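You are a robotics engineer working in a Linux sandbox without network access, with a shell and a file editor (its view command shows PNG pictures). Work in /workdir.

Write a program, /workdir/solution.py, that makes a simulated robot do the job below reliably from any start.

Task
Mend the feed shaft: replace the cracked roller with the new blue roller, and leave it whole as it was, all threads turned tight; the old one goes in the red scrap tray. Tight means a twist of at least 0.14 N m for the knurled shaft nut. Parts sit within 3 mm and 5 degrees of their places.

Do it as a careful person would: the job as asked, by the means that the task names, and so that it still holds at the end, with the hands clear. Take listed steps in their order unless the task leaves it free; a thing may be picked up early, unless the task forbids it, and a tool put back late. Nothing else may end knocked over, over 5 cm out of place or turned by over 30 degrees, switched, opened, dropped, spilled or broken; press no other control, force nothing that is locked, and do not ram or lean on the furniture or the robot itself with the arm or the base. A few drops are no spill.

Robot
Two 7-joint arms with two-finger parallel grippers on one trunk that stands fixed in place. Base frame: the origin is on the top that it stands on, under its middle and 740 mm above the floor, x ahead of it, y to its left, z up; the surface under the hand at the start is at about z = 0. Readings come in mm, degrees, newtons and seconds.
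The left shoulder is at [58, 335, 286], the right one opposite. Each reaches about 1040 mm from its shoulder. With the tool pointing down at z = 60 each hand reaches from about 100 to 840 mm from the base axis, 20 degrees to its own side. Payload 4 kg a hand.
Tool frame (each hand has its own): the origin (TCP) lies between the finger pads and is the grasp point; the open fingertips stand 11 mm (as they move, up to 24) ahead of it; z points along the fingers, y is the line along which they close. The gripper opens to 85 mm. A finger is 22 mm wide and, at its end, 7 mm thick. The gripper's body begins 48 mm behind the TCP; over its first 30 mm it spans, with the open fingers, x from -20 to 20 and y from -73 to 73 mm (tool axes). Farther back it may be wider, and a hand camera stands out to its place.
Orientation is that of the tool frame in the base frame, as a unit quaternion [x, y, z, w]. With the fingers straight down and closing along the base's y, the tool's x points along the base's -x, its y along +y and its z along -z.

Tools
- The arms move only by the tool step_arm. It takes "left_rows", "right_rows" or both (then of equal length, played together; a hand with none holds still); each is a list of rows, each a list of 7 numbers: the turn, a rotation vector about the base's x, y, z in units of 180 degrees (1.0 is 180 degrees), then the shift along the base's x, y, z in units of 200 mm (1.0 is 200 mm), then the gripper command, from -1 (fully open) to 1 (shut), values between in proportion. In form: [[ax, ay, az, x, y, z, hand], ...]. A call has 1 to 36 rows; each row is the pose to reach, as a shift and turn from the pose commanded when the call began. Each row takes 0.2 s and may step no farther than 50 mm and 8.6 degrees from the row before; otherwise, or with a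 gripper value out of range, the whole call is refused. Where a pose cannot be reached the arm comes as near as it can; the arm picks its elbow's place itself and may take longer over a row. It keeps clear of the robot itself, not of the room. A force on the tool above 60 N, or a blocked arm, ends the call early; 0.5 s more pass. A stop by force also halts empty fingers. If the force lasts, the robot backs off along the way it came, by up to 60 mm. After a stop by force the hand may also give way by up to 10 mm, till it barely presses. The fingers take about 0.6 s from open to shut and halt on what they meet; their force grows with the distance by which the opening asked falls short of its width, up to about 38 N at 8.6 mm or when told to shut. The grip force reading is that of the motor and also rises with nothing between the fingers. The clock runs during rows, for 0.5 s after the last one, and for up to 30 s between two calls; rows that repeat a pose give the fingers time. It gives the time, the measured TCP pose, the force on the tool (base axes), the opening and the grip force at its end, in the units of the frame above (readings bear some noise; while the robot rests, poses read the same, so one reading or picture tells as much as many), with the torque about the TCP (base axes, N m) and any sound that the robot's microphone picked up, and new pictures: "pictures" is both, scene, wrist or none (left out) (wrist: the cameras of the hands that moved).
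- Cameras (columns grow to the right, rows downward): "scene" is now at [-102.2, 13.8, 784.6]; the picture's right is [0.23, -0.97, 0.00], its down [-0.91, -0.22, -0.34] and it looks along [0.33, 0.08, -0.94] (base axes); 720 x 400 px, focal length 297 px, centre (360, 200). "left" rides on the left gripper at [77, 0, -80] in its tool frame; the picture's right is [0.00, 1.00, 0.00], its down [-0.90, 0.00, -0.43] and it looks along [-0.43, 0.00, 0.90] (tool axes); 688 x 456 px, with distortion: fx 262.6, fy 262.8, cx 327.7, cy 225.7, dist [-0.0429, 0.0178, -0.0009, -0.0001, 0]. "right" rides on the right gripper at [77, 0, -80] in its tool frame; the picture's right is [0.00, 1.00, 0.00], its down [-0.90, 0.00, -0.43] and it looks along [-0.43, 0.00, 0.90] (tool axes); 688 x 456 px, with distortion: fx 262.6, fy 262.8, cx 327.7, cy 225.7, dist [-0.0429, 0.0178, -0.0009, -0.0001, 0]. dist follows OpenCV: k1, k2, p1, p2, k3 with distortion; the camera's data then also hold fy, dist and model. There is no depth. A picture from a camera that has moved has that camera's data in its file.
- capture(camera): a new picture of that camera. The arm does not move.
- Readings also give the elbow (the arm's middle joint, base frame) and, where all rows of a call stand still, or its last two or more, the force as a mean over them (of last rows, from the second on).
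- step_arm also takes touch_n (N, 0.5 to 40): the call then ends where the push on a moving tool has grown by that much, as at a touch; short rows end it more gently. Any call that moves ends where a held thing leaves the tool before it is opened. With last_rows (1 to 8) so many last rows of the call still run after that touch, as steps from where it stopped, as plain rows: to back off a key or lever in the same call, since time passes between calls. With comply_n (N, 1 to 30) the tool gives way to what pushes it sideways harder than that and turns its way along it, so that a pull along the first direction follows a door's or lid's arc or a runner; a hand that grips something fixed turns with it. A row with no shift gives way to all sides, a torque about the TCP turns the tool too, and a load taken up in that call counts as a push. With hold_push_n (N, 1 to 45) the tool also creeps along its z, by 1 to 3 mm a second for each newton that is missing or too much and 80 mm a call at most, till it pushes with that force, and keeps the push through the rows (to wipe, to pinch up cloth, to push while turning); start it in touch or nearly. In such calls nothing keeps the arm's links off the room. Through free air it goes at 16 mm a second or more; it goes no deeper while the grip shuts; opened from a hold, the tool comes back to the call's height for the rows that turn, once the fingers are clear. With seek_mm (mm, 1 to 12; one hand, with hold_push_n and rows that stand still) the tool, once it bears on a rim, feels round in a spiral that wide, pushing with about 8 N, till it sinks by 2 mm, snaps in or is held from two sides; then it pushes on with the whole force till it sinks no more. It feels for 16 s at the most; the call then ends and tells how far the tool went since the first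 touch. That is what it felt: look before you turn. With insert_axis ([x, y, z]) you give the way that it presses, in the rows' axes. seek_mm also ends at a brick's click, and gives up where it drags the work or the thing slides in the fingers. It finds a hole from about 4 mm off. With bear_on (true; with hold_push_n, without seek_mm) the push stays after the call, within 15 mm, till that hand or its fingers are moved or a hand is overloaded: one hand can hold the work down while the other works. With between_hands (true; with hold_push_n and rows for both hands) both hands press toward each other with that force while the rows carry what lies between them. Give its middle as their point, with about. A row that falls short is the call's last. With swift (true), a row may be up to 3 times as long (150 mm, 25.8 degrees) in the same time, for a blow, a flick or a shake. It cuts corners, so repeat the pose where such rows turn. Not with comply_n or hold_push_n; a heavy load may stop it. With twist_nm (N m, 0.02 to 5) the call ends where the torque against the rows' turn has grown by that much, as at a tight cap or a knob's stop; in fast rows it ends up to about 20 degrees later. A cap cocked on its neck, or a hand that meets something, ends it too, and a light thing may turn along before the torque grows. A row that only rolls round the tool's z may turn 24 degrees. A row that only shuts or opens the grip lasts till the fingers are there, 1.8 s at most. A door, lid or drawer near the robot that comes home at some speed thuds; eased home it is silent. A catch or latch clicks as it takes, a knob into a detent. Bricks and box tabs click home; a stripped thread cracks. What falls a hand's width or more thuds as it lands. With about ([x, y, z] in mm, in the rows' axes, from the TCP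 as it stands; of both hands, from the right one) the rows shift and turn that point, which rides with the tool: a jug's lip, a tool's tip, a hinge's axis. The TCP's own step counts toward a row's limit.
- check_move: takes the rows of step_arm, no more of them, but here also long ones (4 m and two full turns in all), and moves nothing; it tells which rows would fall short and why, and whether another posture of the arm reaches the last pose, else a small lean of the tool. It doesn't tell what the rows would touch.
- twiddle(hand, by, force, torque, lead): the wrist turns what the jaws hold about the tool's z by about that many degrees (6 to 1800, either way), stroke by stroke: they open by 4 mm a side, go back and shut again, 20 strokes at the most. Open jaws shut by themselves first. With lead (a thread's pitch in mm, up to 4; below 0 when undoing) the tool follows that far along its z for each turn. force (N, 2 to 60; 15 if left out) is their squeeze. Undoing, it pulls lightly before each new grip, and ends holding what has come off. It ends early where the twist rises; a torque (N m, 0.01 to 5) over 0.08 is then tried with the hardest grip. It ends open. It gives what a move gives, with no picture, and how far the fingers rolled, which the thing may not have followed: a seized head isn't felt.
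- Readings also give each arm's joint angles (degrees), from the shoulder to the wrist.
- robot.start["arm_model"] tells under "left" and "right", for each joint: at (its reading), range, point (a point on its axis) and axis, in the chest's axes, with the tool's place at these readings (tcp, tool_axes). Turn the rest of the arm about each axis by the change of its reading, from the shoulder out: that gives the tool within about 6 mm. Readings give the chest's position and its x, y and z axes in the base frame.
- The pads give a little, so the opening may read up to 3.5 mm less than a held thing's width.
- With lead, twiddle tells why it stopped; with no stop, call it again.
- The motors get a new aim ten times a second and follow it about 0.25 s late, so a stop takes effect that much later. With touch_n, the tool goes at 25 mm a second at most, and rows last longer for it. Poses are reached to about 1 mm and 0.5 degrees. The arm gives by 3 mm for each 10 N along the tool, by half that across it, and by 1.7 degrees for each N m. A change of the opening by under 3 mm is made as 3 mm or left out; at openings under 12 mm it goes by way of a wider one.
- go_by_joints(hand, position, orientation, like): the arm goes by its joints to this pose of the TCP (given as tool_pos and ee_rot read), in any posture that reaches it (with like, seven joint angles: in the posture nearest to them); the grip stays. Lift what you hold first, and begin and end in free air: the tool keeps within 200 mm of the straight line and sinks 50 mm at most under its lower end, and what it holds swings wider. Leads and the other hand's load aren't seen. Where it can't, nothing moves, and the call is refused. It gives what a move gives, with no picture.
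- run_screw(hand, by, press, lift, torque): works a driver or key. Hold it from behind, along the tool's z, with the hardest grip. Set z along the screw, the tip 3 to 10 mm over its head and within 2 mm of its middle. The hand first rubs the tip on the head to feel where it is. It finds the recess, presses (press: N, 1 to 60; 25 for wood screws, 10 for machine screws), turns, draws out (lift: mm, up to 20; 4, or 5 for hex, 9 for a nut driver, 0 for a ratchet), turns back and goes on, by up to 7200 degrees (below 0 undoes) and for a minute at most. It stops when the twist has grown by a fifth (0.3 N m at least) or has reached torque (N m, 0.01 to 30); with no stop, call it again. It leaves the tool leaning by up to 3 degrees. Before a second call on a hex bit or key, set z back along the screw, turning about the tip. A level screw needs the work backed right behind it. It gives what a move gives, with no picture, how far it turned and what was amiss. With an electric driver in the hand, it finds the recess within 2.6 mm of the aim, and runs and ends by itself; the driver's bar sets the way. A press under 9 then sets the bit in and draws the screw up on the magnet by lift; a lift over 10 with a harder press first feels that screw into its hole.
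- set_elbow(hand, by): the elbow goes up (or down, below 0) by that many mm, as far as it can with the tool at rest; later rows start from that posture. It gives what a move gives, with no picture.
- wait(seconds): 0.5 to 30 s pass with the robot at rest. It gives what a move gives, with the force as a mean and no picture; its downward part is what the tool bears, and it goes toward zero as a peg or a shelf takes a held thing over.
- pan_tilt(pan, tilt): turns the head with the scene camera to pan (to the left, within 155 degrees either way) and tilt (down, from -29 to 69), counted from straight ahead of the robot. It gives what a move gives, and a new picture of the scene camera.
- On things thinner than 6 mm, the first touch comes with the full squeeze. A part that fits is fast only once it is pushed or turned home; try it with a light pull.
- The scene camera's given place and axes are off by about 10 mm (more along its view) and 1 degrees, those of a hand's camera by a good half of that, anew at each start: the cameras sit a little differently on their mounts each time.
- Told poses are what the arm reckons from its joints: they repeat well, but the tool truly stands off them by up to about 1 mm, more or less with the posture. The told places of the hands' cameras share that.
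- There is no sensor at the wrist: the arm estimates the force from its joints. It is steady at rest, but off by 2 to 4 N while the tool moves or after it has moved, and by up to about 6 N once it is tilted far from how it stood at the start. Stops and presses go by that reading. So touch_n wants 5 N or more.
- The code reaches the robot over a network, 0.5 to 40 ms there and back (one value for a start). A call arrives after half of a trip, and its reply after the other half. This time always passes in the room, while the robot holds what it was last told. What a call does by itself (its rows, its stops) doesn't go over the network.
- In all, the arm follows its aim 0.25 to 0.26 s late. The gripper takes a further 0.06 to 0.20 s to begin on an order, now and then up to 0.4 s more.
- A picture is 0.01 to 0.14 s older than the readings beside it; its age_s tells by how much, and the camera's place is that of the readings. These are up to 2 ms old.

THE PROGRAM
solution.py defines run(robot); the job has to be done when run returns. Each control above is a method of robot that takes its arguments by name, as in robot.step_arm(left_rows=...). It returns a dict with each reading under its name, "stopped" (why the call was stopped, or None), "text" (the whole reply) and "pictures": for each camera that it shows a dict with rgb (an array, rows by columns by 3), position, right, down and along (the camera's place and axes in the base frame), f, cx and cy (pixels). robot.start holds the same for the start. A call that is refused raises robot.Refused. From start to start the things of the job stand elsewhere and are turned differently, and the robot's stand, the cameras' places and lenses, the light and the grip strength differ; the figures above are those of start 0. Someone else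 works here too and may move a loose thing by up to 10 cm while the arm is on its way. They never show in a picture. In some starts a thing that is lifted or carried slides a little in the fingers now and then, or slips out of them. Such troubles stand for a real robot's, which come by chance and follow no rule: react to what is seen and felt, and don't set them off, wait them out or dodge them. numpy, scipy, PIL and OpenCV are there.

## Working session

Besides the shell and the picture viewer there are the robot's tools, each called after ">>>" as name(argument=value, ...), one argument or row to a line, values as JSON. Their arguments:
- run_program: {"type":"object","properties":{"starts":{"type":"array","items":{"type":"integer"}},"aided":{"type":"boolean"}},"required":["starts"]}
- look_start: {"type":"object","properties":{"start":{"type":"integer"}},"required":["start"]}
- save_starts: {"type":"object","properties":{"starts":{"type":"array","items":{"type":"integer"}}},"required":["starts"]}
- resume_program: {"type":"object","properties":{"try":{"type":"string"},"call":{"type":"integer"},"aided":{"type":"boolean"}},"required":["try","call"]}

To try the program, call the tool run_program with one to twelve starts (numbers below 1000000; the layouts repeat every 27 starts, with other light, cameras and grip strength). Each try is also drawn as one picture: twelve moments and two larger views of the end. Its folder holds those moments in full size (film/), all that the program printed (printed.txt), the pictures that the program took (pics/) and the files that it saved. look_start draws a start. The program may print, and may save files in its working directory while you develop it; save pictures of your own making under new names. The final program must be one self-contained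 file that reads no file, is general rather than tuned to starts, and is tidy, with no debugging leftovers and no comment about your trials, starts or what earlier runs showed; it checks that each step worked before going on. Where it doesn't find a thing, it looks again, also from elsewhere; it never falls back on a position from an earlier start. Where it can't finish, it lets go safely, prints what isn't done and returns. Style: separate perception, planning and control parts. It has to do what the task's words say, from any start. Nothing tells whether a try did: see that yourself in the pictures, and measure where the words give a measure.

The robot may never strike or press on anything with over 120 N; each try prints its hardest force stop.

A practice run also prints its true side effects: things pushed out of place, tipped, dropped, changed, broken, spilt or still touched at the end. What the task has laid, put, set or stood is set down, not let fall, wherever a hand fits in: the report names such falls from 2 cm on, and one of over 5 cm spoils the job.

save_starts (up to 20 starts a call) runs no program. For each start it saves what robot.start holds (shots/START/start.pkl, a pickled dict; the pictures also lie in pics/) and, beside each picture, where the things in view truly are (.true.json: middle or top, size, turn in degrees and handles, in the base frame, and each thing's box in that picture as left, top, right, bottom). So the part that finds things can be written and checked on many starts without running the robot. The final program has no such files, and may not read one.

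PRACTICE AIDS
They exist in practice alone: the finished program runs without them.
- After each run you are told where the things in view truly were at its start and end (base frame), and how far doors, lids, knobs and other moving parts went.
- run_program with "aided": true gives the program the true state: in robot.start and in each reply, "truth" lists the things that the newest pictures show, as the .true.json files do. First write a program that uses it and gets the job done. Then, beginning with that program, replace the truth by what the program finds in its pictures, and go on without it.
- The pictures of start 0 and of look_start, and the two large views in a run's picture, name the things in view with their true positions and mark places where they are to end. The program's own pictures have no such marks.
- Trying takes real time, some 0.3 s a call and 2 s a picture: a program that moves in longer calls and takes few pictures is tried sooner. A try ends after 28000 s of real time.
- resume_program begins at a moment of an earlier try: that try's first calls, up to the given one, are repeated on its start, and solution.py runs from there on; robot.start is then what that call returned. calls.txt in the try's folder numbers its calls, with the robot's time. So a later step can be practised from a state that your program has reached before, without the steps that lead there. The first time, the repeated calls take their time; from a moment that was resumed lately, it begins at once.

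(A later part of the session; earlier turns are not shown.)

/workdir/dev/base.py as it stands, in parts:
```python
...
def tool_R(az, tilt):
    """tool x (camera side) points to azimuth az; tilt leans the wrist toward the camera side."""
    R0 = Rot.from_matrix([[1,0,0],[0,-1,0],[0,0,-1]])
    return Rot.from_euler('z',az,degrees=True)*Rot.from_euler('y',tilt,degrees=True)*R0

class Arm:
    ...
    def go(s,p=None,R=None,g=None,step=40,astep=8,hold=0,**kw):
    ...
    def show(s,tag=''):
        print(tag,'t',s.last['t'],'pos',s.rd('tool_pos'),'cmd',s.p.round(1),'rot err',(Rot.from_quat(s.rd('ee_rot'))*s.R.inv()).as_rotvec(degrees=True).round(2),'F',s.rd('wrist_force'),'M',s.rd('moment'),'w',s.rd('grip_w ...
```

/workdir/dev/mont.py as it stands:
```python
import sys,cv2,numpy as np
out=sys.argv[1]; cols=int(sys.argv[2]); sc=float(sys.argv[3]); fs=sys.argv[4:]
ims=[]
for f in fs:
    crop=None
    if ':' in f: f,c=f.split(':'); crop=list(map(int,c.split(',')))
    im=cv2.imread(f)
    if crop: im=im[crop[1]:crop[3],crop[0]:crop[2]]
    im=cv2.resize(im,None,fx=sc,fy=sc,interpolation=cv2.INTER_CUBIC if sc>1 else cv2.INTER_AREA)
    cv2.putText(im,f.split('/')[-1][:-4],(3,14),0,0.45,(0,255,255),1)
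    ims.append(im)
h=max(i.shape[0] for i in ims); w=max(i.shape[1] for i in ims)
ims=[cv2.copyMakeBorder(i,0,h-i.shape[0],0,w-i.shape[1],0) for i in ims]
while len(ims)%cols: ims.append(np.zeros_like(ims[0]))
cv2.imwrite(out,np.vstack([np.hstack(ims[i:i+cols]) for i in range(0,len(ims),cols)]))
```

View /workdir/pics/m.png

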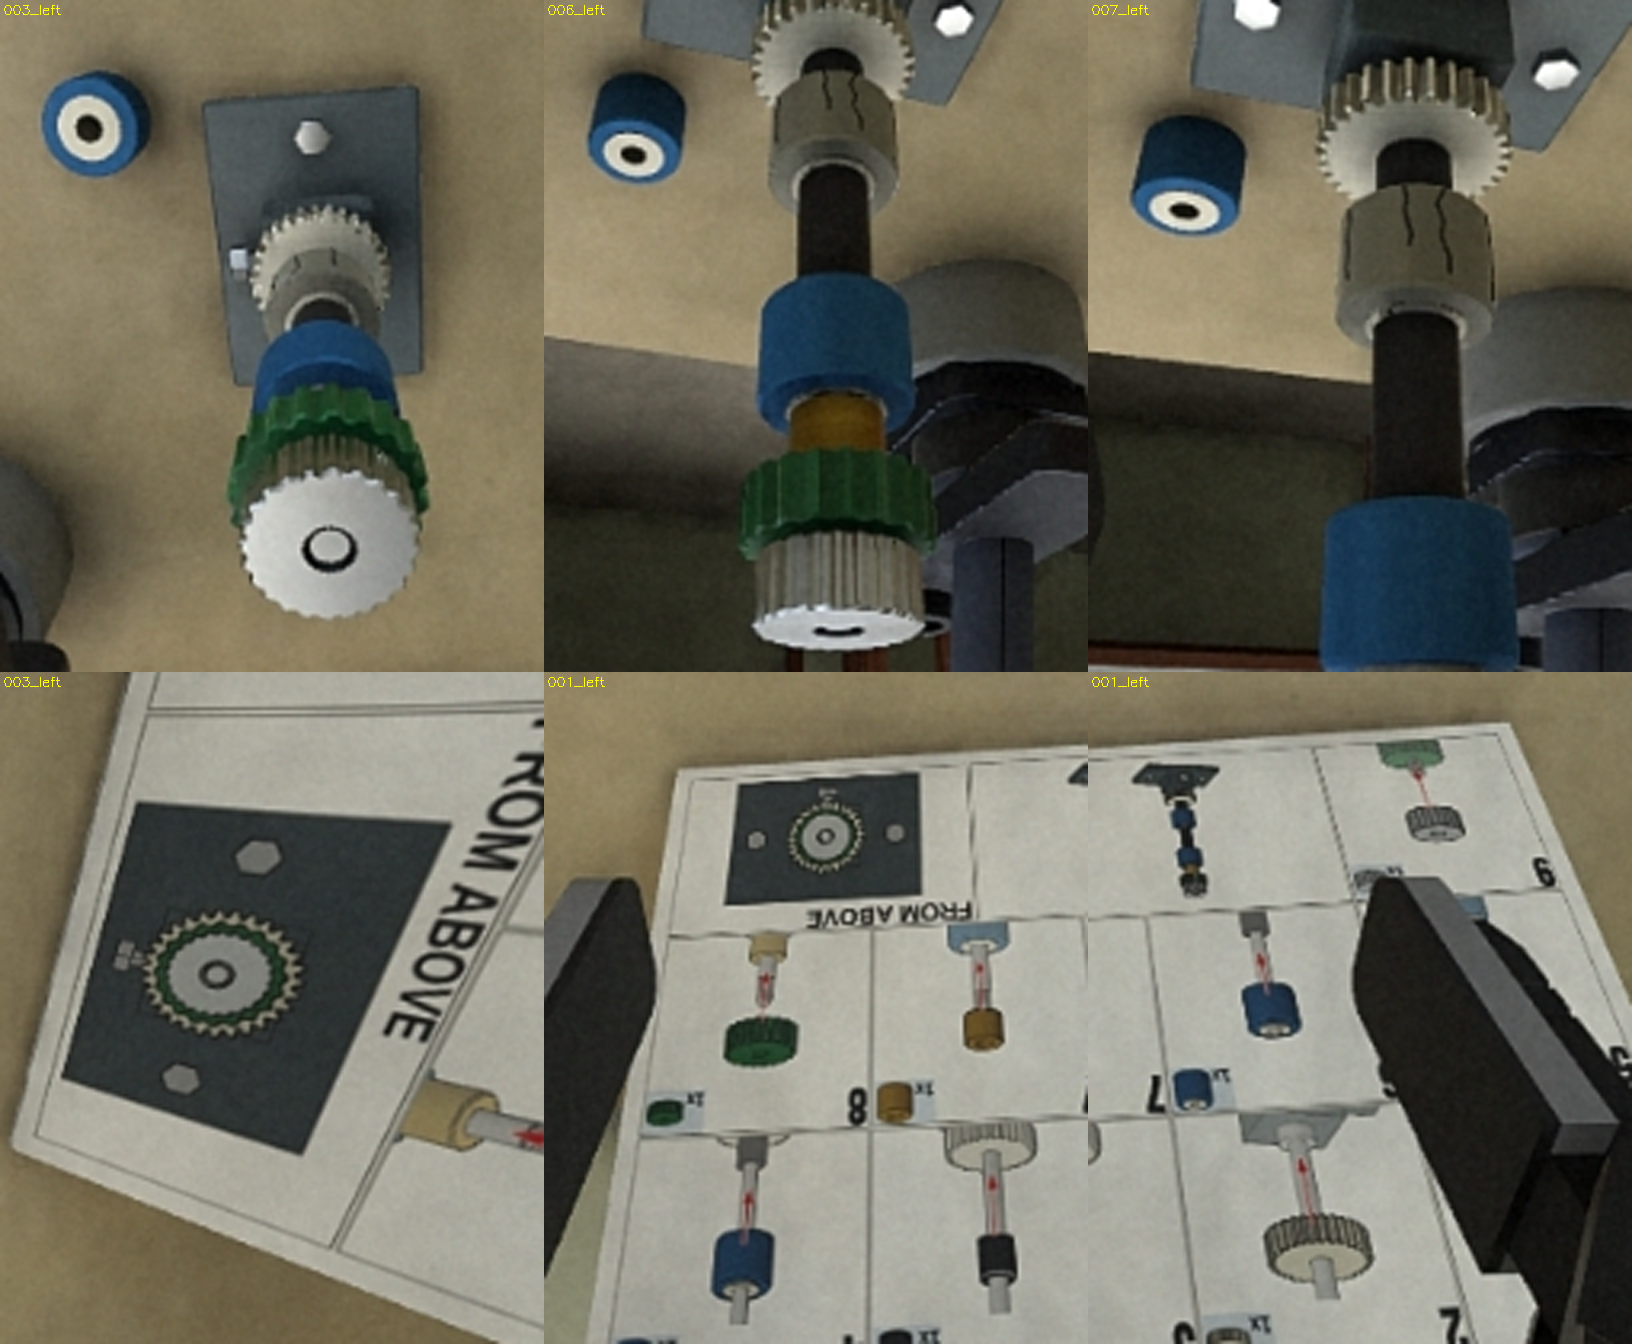

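```bash
cd /workdir; cat > dev/e2.py <<'E'
def gcmd(w): return float(np.clip(1-2*w/85.,-1,1))
def run(robot):
    S=np.array([151,127.])
    A=Arm(robot,'right')
    A.go([260,-20,300],tool_R(-20,0)); A.show()
    A.go([260,-20,45]); A.show()
    for w in (85,60,42,34,28,16,0):
        A.go([260,-20,32],g=gcmd(w),hold=4,pictures='wrist'); A.show('w%d'%w)
        A.go([260,-20,0],touch_n=6,step=2); A.show('  touch')
        A.last=robot.wait(seconds=0.5); A.show('  wait')
    A.go([260,-20,260],g=gcmd(50))
    A.go([*S,260]); A.go([*S,215],pictures='wrist'); A.show()
    A.go([*S,195],pictures='wrist'); A.show()
    A.go(g=gcmd(24),hold=4,pictures='wrist'); A.show()
    print(A.last['text'])
    for k in range(4):
        A.last=robot.twiddle(hand='right',by=-360,lead=-1.25,force=30); A.show('tw'); print(A.last['text'])
        print([t for t in robot.capture(camera='right')['truth'] if 'nut' in t['name']])
E
cat dev/base.py dev/e2.py > solution.py
```

```text
(no output)
```

>>> run_program(
  starts=[0],
  aided=true,
)

```text
start 0: the program ran to its end; ended at 206 s after 36 calls; force stops 0; side effects: none; picture: runs/004_start0/film.png
truly, at the start (base frame, mm): drive gear middle [151.0, 127.0, 41.0], turned -86.0 degrees; short spacer middle [151.0, 127.0, 54.0], turned -86.0 degrees; blue roller middle [81.0, 168.0, 12.0], turned -177.0 degrees; long spacer middle [151.0, 127.0, 103.0], turned -86.0 degrees; blue roller middle [151.0, 127.0, 132.0], turned -86.0 degrees; brass bush middle [151.0, 127.0, 151.0], turned -86.0 degrees; belt pulley middle [151.0, 127.0, 164.0], turned -86.0 degrees; knurled shaft nut middle [151.0, 127.0, 177.0], turned -86.0 degrees; cracked roller middle [151.0, 127.0, 74.0], turned -86.0 degrees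; feed scrap top [212.0, -159.0, 4.0], turned -86.0 degrees; leaflet middle [454.0, 252.0, 133.0], turned -86.0 degrees; red scrap tray middle [212.0, -159.0, 15.0], turned -86.0 degrees
truly, at the end (base frame, mm): drive gear middle [151.0, 127.0, 41.0], turned -86.0 degrees; short spacer middle [151.0, 127.0, 54.0], turned -86.0 degrees; blue roller middle [81.0, 168.0, 12.0], turned -177.0 degrees; long spacer middle [151.0, 127.0, 103.0], turned -86.0 degrees; blue roller middle [151.0, 127.0, 132.0], turned -86.0 degrees; brass bush middle [151.0, 127.0, 151.0], turned -86.0 degrees; belt pulley middle [151.0, 127.0, 164.0], turned -86.0 degrees; knurled shaft nut middle [151.0, 127.0, 182.0], turned -83.0 degrees; cracked roller middle [151.0, 127.0, 74.0], turned -86.0 degrees; feed scrap top [212.0, -159.0, 4.0], turned -86.0 degrees; leaflet middle [454.0, 252.0, 133.0], turned -86.0 degrees; red scrap tray middle [212.0, -159.0, 15.0], turned -86.0 degrees
rokes: 3
[{'name': 'knurled shaft nut', 'centre': [151.0, 127.0, 179.0], 'size': [28.0, 28.0, 12.0], 'yaw': -83.0, 'tilt': 0, 'foot_top_z': [173.0, 185.0]}]
tw t 168.9 pos [150.4 127.1 199.7] cmd [151. 127. 195.] rot err [ 0.25 -0.03 -1.14] F [-1.2 -0.4 -1.4] M [ 0.02 -0.18 -0.06] w 41.1 ff 0.1 q [ 39.1  49.7 -76.5  90.6  49.1  79.1 172.2] stop None
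t: 168.9
left_tool_pos: [316.8, 441.7, 459.3]
left_ee_rot: [0.0, 1.0, 0.0, 0.0]
left_wrist_force: [0.4, 0.1, 0.3]
left_mean force: [0.53, 0.12, 0.39]
left_moment: [-0.06, 0.06, -0.03]
left_grip_width: 85.3
left_finger_force: 0.0
left_joint angles: [-25.5, -3.7, -1.6, 82.2, -0.1, 101.6, -156.1]
left_elbow: [32.9, 323.0, 705.9]
right_tool_pos: [150.4, 127.1, 199.7]
right_ee_rot: [0.833, -0.553, -0.001, -0.002]
right_wrist_force: [-1.2, -0.4, -1.4]
right_mean force: [-1.16, -0.41, -1.37]
right_moment: [0.02, -0.18, -0.06]
right_grip_width: 41.1
right_finger_force: 0.1
right_joint angles: [39.1, 49.7, -76.5, 90.6, 49.1, 79.1, 172.2]
right_elbow: [311.9, -137.9, 563.2]
chest position: [0.2, 0.1, 285.8]
chest axes: [[1.0, 0.0, 0.0], [0.0, 1.0, 0.0], [0.0, 0.0, 1.0]]
head pan, tilt: [13.4, 70.0]
fingers rolled: -360.0
strokes: 3
[{'name': 'knurled shaft nut', 'centre': [151.0, 127.0, 181.0], 'size': [28.0, 28.0, 12.0], 'yaw': -83.0, 'tilt': 0, 'foot_top_z': [175.0, 187.0]}]
tw t 206.3 pos [150.8 126.7 201. ] cmd [151. 127. 195.] rot err [-0.03  0.16 -1.3 ] F [0.5 0.8 0. ] M [-0.2   0.06 -0.03] w 41.1 ff 0.0 q [ 39.1  49.7 -76.5  90.2  48.8  79.5 172.3] stop None
t: 206.3
left_tool_pos: [316.8, 441.7, 459.3]
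left_ee_rot: [0.0, 1.0, 0.0, 0.0]
left_wrist_force: [0.4, 0.2, 0.2]
left_mean force: [0.49, 0.15, 0.29]
left_moment: [-0.08, 0.08, -0.02]
left_grip_width: 85.3
left_finger_force: 0.0
left_joint angles: [-25.5, -3.7, -1.6, 82.2, -0.1, 101.6, -156.1]
left_elbow: [32.9, 323.0, 705.9]
right_tool_pos: [150.8, 126.7, 201.0]
right_ee_rot: [0.832, -0.554, -0.001, 0.001]
right_wrist_force: [0.5, 0.8, 0.0]
right_mean force: [0.52, 0.84, 0.04]
right_moment: [-0.2, 0.06, -0.03]
right_grip_width: 41.1
right_finger_force: 0.0
right_joint angles: [39.1, 49.7, -76.5, 90.2, 48.8, 79.5, 172.3]
right_elbow: [313.0, -138.1, 561.9]
chest position: [0.2, 0.1, 285.8]
chest axes: [[1.0, 0.0, 0.0], [0.0, 1.0, 0.0], [0.0, 0.0, 1.0]]
head pan, tilt: [13.4, 70.0]
fingers rolled: -360.0
strokes: 3
[{'name': 'knurled shaft nut', 'centre': [151.0, 127.0, 182.0], 'size': [28.0, 28.0, 12.0], 'yaw': -83.0, 'tilt': 0, 'foot_top_z': [176.0, 188.0]}]
```

```bash
cd /workdir; grep -v '^left_\|^chest\|^head\|^right_' runs/004_start0/printed.txt | cut -c1-260; ls runs/004_start0/pics
```

```text
 t 4.2 pos [291.5  -9.9 317.6] cmd [260. -20. 300.] rot err [ 2.000e-02  1.200e-01 -4.592e+01] F [ 1.1  0.6 -1. ] M [-0.15  0.15  0.  ] w 85.3 ff 0.0 q [  14.5   63.9 -120.8   89.3   60.5  117.6  175.4] stop None
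 t 6.2 pos [290.6  -9.7  62.1] cmd [260. -20.  45.] rot err [ -0.08   0.25 -46.01] F [ 1.1 -0.3 -0.7] M [-0.01  0.1  -0.05] w 85.3 ff 0.1 q [  11.2   85.7 -100.2  113.6   81.7   97.5  168.3] stop None
w85 t 7.8 pos [291.2  -9.4  49.6] cmd [260. -20.  32.] rot err [ 2.000e-02  1.200e-01 -4.601e+01] F [ 0.1 -0.3 -2.4] M [-0.07 -0.02 -0.04] w 85.3 ff 0.0 q [ 11.1  86.7 -98.8 114.   83.3  96.6 168.3] stop None
  touch t 11.6 pos [291.2  -9.5  16.9] cmd [260. -20.   0.] rot err [ -0.08   0.25 -46.01] F [ 0.2  0.2 -1.6] M [-0.07 -0.04  0.  ] w 85.3 ff 0.1 q [ 10.9  90.  -95.6 114.8  87.5  95.  168.2] stop None
  wait t 12.6 pos [291.3  -9.5  17.2] cmd [260. -20.   0.] rot err [ 2.000e-02  1.200e-01 -4.601e+01] F [ 0.2  0.3 -1.5] M [-0.08 -0.04  0.  ] w 85.3 ff 0.1 q [ 10.9  90.  -95.6 114.8  87.5  95.  168.2] stop None
w60 t 14.1 pos [291.2  -9.6  48.9] cmd [260. -20.  32.] rot err [ 2.000e-02  1.200e-01 -4.601e+01] F [ 0.9  0.1 -0.2] M [-0.05  0.07  0.02] w 60.3 ff 0.1 q [ 11.   87.1 -99.1 114.1  83.6  96.9 168.2] stop None
  touch t 17.9 pos [291.3  -9.5  19.2] cmd [260. -20.   0.] rot err [ 2.000e-02  1.200e-01 -4.601e+01] F [-0.1 -1.   4.5] M [-0.11 -0.01  0.  ] w 60.3 ff 0.9 q [ 10.9  90.1 -96.2 114.9  87.5  95.5 168. ] stop None
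  wait t 18.9 pos [291.2  -9.5  19.2] cmd [260. -20.   0.] rot err [ 2.000e-02  1.200e-01 -4.601e+01] F [-0.1 -1.1  4.4] M [-0.09  0.    0.  ] w 60.3 ff 0.6 q [ 11.   90.1 -96.1 114.9  87.5  95.5 168. ] stop None
w42 t 20.5 pos [290.9 -10.1  49.2] cmd [260. -20.  32.] rot err [ 2.000e-02  1.200e-01 -4.601e+01] F [-0.9 -0.3 -0.6] M [ 0.01 -0.27 -0.09] w 42.1 ff 0.0 q [ 11.1  87.1 -99.2 114.1  83.5  97.1 168.1] stop None
  touch t 24.2 pos [291.1  -9.7  22.5] cmd [291.1  -9.7  22.5] rot err [0. 0. 0.] F [-0.8  0.4 -0.2] M [-0.16 -0.12  0.04] w 42.1 ff 0.1 q [ 10.9  89.2 -96.  114.8  86.7  95.1 168.1] stop stopped in row 16 (right hand): the force on the tool changed by as much
  wait t 25.3 pos [291.1  -9.7  22.5] cmd [291.1  -9.7  22.5] rot err [0. 0. 0.] F [-0.7  0.7 -0.6] M [-0.2  -0.13  0.03] w 42.1 ff 0.1 q [ 10.9  89.2 -96.  114.8  86.7  95.1 168.1] stop None
w34 t 26.8 pos [260.9 -20.   32.5] cmd [260. -20.  32.] rot err [-0.1   0.06  0.  ] F [ 0.5 -0.1 -0.6] M [0.06 0.08 0.  ] w 34.1 ff 0.1 q [ 12.6  87.4 -96.5 119.4  84.4  94.4 161.6] stop None
  touch t 28.6 pos [259.9 -19.8  23.5] cmd [259.9 -19.8  23.5] rot err [0. 0. 0.] F [-0.7 -0.4 -0.2] M [ 0.04 -0.1   0.01] w 34.1 ff 0.0 q [ 12.8  88.6 -95.9 119.7  85.8  94.5 161.3] stop stopped in row 6 (right hand): the force on the tool changed by as much 
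  wait t 29.6 pos [260.  -19.6  23.5] cmd [259.9 -19.8  23.5] rot err [0. 0. 0.] F [-0.5 -0.3 -0.6] M [ 0.03 -0.1   0.01] w 34.1 ff 0.1 q [ 12.8  88.6 -96.  119.7  85.8  94.5 161.3] stop None
w28 t 31.2 pos [259.6 -20.   32.2] cmd [260. -20.  32.] rot err [0. 0. 0.] F [ 0.  -0.2  0.3] M [ 0.02 -0.01 -0.09] w 28.1 ff 0.1 q [ 12.8  87.6 -96.7 119.5  84.5  94.6 161.3] stop None
  touch t 33.1 pos [259.9 -20.1  24.1] cmd [259.9 -20.1  24.1] rot err [0. 0. 0.] F [-0.7 -0.5 -0.4] M [ 0.03 -0.01  0.01] w 28.1 ff 0.0 q [ 12.7  88.2 -95.6 119.7  85.6  94.  161.3] stop stopped in row 7 (right hand): the force on the tool changed by as much 
  wait t 34.1 pos [260. -20.  24.] cmd [259.9 -20.1  24.1] rot err [0. 0. 0.] F [-0.6 -0.5 -0.6] M [ 0.05 -0.03  0.  ] w 28.1 ff 0.0 q [ 12.7  88.2 -95.6 119.7  85.6  94.  161.4] stop None
w16 t 35.7 pos [259.8 -20.2  31.9] cmd [260. -20.  32.] rot err [0. 0. 0.] F [ 0.6  0.8 -0.2] M [-0.15  0.16 -0.07] w 16.1 ff 0.1 q [ 12.7  87.3 -96.3 119.6  84.4  94.1 161.4] stop None
  touch t 37.5 pos [260.5 -19.8  24.7] cmd [260.5 -19.8  24.7] rot err [0. 0. 0.] F [ 0.7 -0.6  0.7] M [-0.05  0.15  0.02] w 16.1 ff 0.1 q [ 12.6  87.8 -95.4 119.6  85.4  93.5 161.5] stop stopped in row 6 (right hand): the force on the tool changed by as much 
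  wait t 38.5 pos [260.6 -19.8  24.7] cmd [260.5 -19.8  24.7] rot err [0. 0. 0.] F [ 0.9 -0.4  0.6] M [-0.05  0.14  0.03] w 16.1 ff 0.1 q [ 12.6  87.8 -95.4 119.6  85.4  93.6 161.5] stop None
w0 t 40.0 pos [259.2 -20.3  31.8] cmd [260. -20.  32.] rot err [0. 0. 0.] F [ 0.8  0.3 -0.3] M [-0.19  0.12 -0.07] w 0.0 ff 30.4 q [ 12.6  86.9 -96.  119.6  84.3  93.7 161.4] stop None
  touch t 41.7 pos [259.8 -19.7  24.2] cmd [259.8 -19.7  24.2] rot err [0. 0. 0.] F [ 0.2  0.2 -0.1] M [-0.22 -0.01  0.09] w 0.0 ff 31.1 q [ 12.6  87.5 -95.  119.7  85.3  93.1 161.4] stop stopped in row 6 (right hand): the force on the tool changed by as much 
  wait t 42.8 pos [259.9 -20.8  24.2] cmd [259.8 -19.7  24.2] rot err [0. 0. 0.] F [ 1.1  0.5 -1.3] M [-0.23  0.1   0.09] w 0.0 ff 30.5 q [ 12.5  87.5 -95.  119.8  85.3  93.1 161.4] stop None
 t 47.2 pos [151.1 126.3 214.5] cmd [151. 127. 215.] rot err [ 0.19 -0.12 -0.  ] F [-0.4  1.4 -0.3] M [-0.17 -0.1  -0.01] w 50.4 ff 0.0 q [  39.3   65.6 -100.2   89.2   65.5   99.7  161.2] stop None
 t 47.9 pos [151.1 126.4 195.5] cmd [151. 127. 195.] rot err [ 0.19 -0.12 -0.  ] F [ 0.8  0.1 -0.2] M [-0.04  0.08  0.04] w 50.4 ff 0.0 q [ 39.2  67.6 -99.8  91.1  67.3  98.6 160.1] stop None
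 t 49.7 pos [151.1 126.2 195.3] cmd [151. 127. 195.] rot err [ 0.1  -0.06  0.  ] F [0.3 0.6 0.1] M [-0.11  0.01  0.02] w 27.6 ff 17.8 q [ 39.2  67.6 -99.8  91.1  67.3  98.5 160.1] stop None
t: 49.7
right joints allow a turn about the tool's z of: [360.0, -20.0]
tw t 94.6 pos [150.8 126.8 196.9] cmd [151. 127. 195.] rot err [ 0.03  0.25 -0.89] F [ 1.   1.3 -0.7] M [-0.24  0.06 -0.05] w 41.1 ff 0.0 q [ 38.1  57.4 -86.7  90.5  57.2  86.8 166.3] stop None
t: 94.6
fingers rolled: -360.0
strokes: 4
[{'name': 'knurled shaft nut', 'centre': [151.0, 127.0, 178.0], 'size': [28.0, 28.0, 12.0], 'yaw': -83.0, 'tilt': 0, 'foot_top_z': [172.0, 184.0]}]
tw t 131.6 pos [150.5 127.  199. ] cmd [151. 127. 195.] rot err [-0.06 -0.1  -1.14] F [ 1.  -1.2 -0.1] M [ 0.18  0.03 -0.06] w 41.1 ff 0.1 q [ 38.8  52.2 -79.8  90.4  51.9  81.8 170. ] stop None
t: 131.6
fingers rolled: -360.0
strokes: 3
[{'name': 'knurled shaft nut', 'centre': [151.0, 127.0, 179.0], 'size': [28.0, 28.0, 12.0], 'yaw': -83.0, 'tilt': 0, 'foot_top_z': [173.0, 185.0]}]
tw t 168.9 pos [150.4 127.1 199.7] cmd [151. 127. 195.] rot err [ 0.25 -0.03 -1.14] F [-1.2 -0.4 -1.4] M [ 0.02 -0.18 -0.06] w 41.1 ff 0.1 q [ 39.1  49.7 -76.5  90.6  49.1  79.1 172.2] stop None
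t: 168.9
fingers rolled: -360.0
strokes: 3
[{'name': 'knurled shaft nut', 'centre': [151.0, 127.0, 181.0], 'size': [28.0, 28.0, 12.0], 'yaw': -83.0, 'tilt': 0, 'foot_top_z': [175.0, 187.0]}]
tw t 206.3 pos [150.8 126.7 201. ] cmd [151. 127. 195.] rot err [-0.03  0.16 -1.3 ] F [0.5 0.8 0. ] M [-0.2   0.06 -0.03] w 41.1 ff 0.0 q [ 39.1  49.7 -76.5  90.2  48.8  79.5 172.3] stop None
t: 206.3
fingers rolled: -360.0
strokes: 3
[{'name': 'knurled shaft nut', 'centre': [151.0, 127.0, 182.0], 'size': [28.0, 28.0, 12.0], 'yaw': -83.0, 'tilt': 0, 'foot_top_z': [176.0, 188.0]}]
000_left.json
000_left.png
000_right.json
000_right.png
000_scene.json
000_scene.png
004_right.json
004_right.png
008_right.json
008_right.png
012_right.json
012_right.png
016_right.json
016_right.png
020_right.json
020_right.png
023_right.json
023_right.png
027_right.json
027_right.png
033_right.json
033_right.png
035_right.json
035_right.png
036_right.json
036_right.png
039_right.json
039_right.png
042_right.json
042_right.png
045_right.json
045_right.png
048_right.json
048_right.png
```

```bash
cd /workdir; P=runs/004_start0/pics; python3 dev/mont.py pics/m.png 3 1 $P/004_right.png $P/016_right.png $P/027_right.png $P/035_right.png $P/036_right.png $P/048_right.png
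```

```text
(no output)
```

View /workdir/pics/m.png

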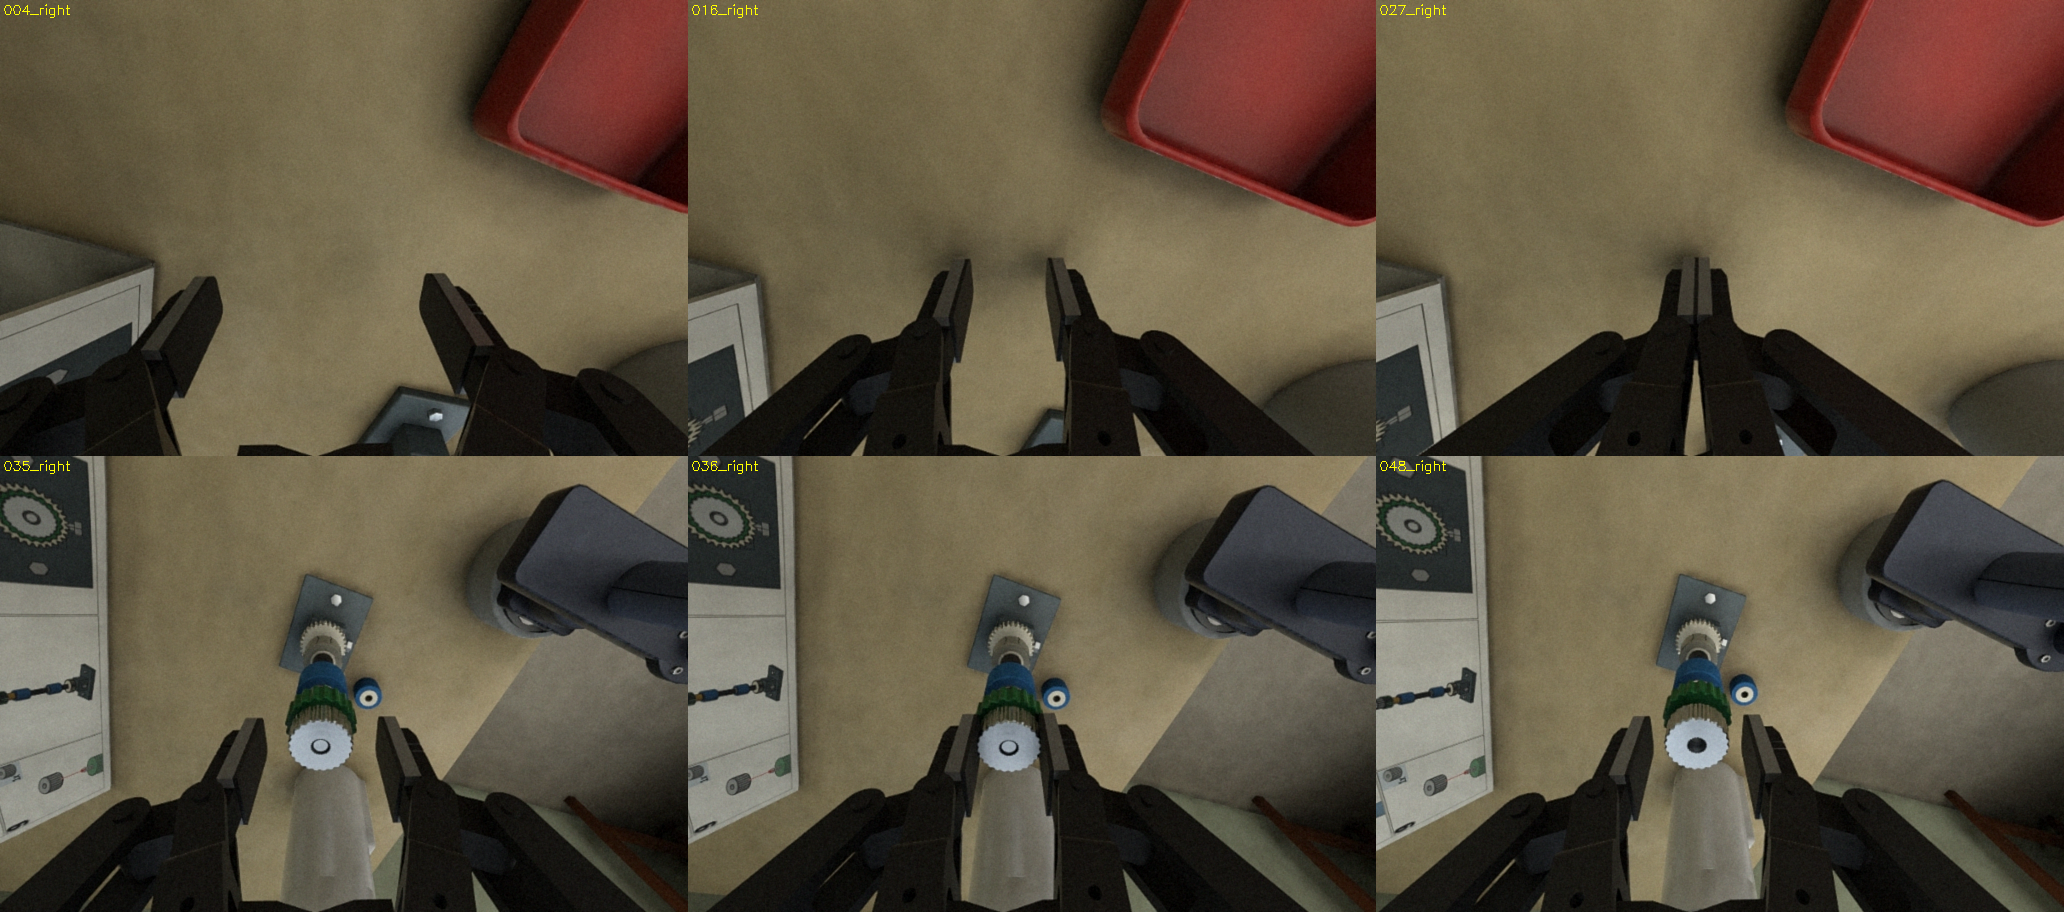

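```bash
cd /workdir; cat > dev/util.py <<'E'
import json,cv2,numpy as np,pickle
def load(f):
    d=json.load(open(f[:-4]+'.json')); d={k:(np.array(v,float) if isinstance(v,list) else v) for k,v in d.items()}
    d['rgb']=cv2.imread(f)[:,:,::-1].copy(); return d
def proj(c,P):
    P=np.asarray(P,float)-c['position']; z=P@c['along']; x=P@c['right']/z; y=P@c['down']/z
    if 'dist' in c:
        k1,k2,p1,p2,k3=c['dist']; r=x*x+y*y; g=1+k1*r+k2*r*r
        x,y=x*g+2*p1*x*y+p2*(r+2*x*x), y*g+p1*(r+2*y*y)+2*p2*x*y
    return np.stack([c['f']*x+c['cx'],c.get('fy',c['f'])*y+c['cy']],-1)
def ray(c,u,v):
    K=np.array([[c['f'],0,c['cx']],[0,c.get('fy',c['f']),c['cy']],[0,0,1]])
    x,y=cv2.undistortPoints(np.array([[[u,v]]],float),K,np.array(c.get('dist',np.zeros(5))))[0,0]
    d=c['along']+x*c['right']+y*c['down']; return d/np.linalg.norm(d)
def onz(c,u,v,z=0):
    d=ray(c,u,v); return c['position']+d*(z-c['position'][2])/d[2]
def tri(obs):
    A=np.zeros((3,3));b=np.zeros(3)
    for c,u,v in obs:
        d=ray(c,u,v);M=np.eye(3)-np.outer(d,d);A+=M;b+=M@c['position']
    return np.linalg.solve(A,b)
def ortho(c,x0=-300,x1=800,y0=-900,y1=900,res=3,z=0):
    X,Y=np.meshgrid(np.arange(x1,x0,-res),np.arange(y1,y0,-res),indexing='ij')
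    uv=proj(c,np.stack([X,Y,np.full_like(X,z)],-1)).astype(np.float32)
    return cv2.remap(c['rgb'],uv[...,0],uv[...,1],cv2.INTER_LINEAR)
E
python3 - <<'E'
import sys; sys.path.insert(0,'dev')
from util import *
ims=[]
for s in [0,8,14,16,17,18,19,21,25]:
    c=load(f'shots/{s}/pics/000_scene.png'); o=ortho(c)[:,:,::-1].copy()
    for x in range(-200,800,200): cv2.line(o,(0,(800-x)//3),(600,(800-x)//3),(0,255,255) if x==0 else (120,120,120),1)
    for y in range(-800,900,200): cv2.line(o,((900-y)//3,0),((900-y)//3,400),(0,255,255) if y==0 else (120,120,120),1)
    cv2.putText(o,str(s),(5,20),0,0.7,(255,255,255),2); ims.append(o)
cv2.imwrite('pics/m.png',np.vstack([np.hstack(ims[i:i+3]) for i in (0,3,6)]))
# mast
a=load('runs/003_start0/pics/002_left.png'); b=load('runs/003_start0/pics/001_left.png'); c=load('runs/003_start0/pics/005_left.png'); d=load('runs/003_start0/pics/006_left.png'); sc=load('runs/003_start0/pics/000_scene.png')
print('plate corner x+,y+',tri([(a,262,278),(c,430,197),(d,432,267)]))
print('ring centre',tri([(a,120,303),(c,353,267)]))
print('mast foot',tri([(c,381,233),(d,379,297)]))
print('mast up',[onz(sc,375,400,z) for z in (300,400,500,600)])
E
```

```text
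plate corner x+,y+ [79.60667197 -8.2518962  93.1888652 ]
ring centre [-87.82116769  -2.08684256 112.02361086]
mast foot [  9.50714449   5.22365022 108.54860364]
mast up [array([-214.3389029 ,  -34.33466628,  300.        ]), array([-191.19839467,  -24.40180076,  400.        ]), array([-168.05788643,  -14.46893525,  500.        ]), array([-144.9173782 ,   -4.53606974,  600.        ])]
```

View /workdir/pics/m.png

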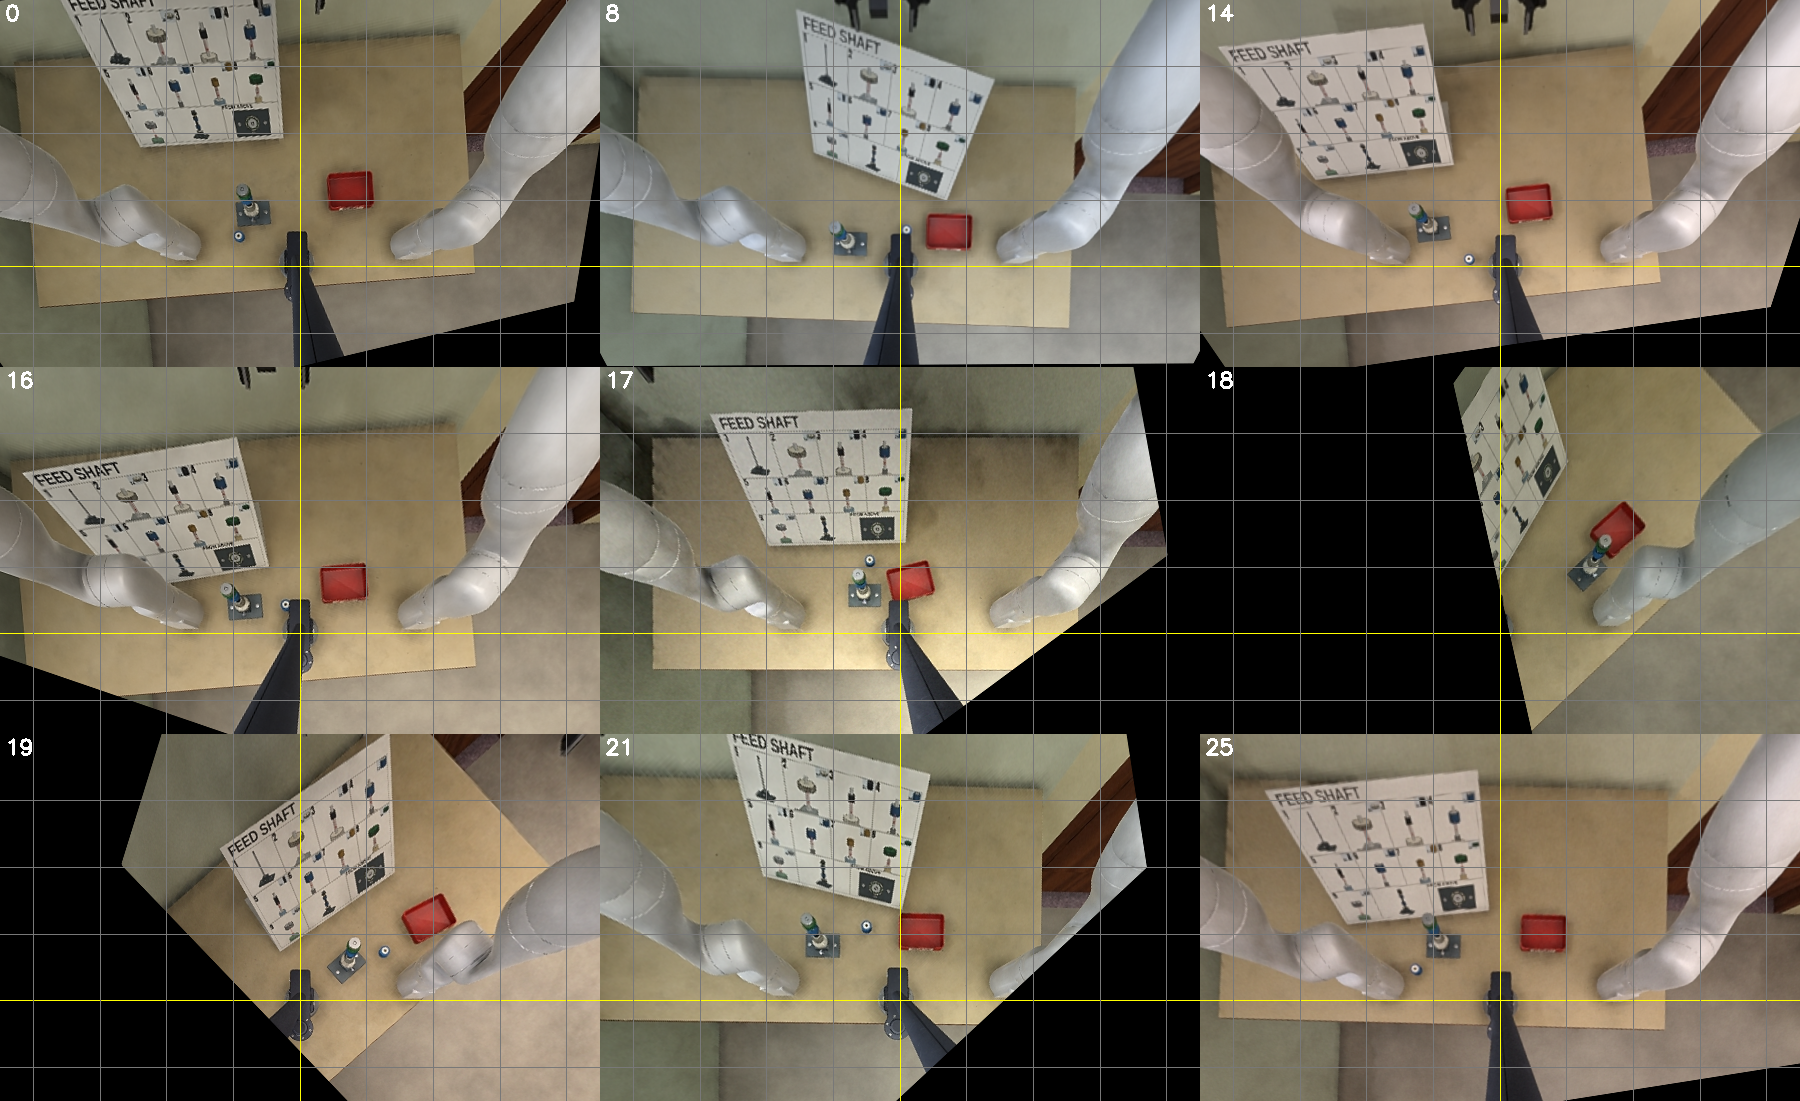

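```bash
cd /workdir; python3 - <<'E'
import sys; sys.path.insert(0,'dev')
from util import *
exec(open('dev/base.py').read())
c=load('runs/003_start0/pics/011_right.png'); R=tool_R(20,30); p=np.array([188.7,141.1,260.2])
S=4; im=cv2.resize(c['rgb'][:,:,::-1],None,fx=S,fy=S,interpolation=cv2.INTER_CUBIC)
def line(a,b,col):
    P=p+R.apply(np.linspace(a,b,10)); uv=(proj(c,P)+0.5)*S-0.5; cv2.polylines(im,[uv.astype(np.int32)],False,col,1)
for x in range(-60,121,20): line([x,0,40],[x,0,-200],(0,255,255) if x==0 else (0,200,0))
for z in range(-200,41,20): line([-60,0,z],[120,0,z],(0,255,255) if z==0 else (0,200,0))
cv2.imwrite('pics/m.png',im[200*S:456*S,290*S:520*S])
E
```

```text
(no output)
```

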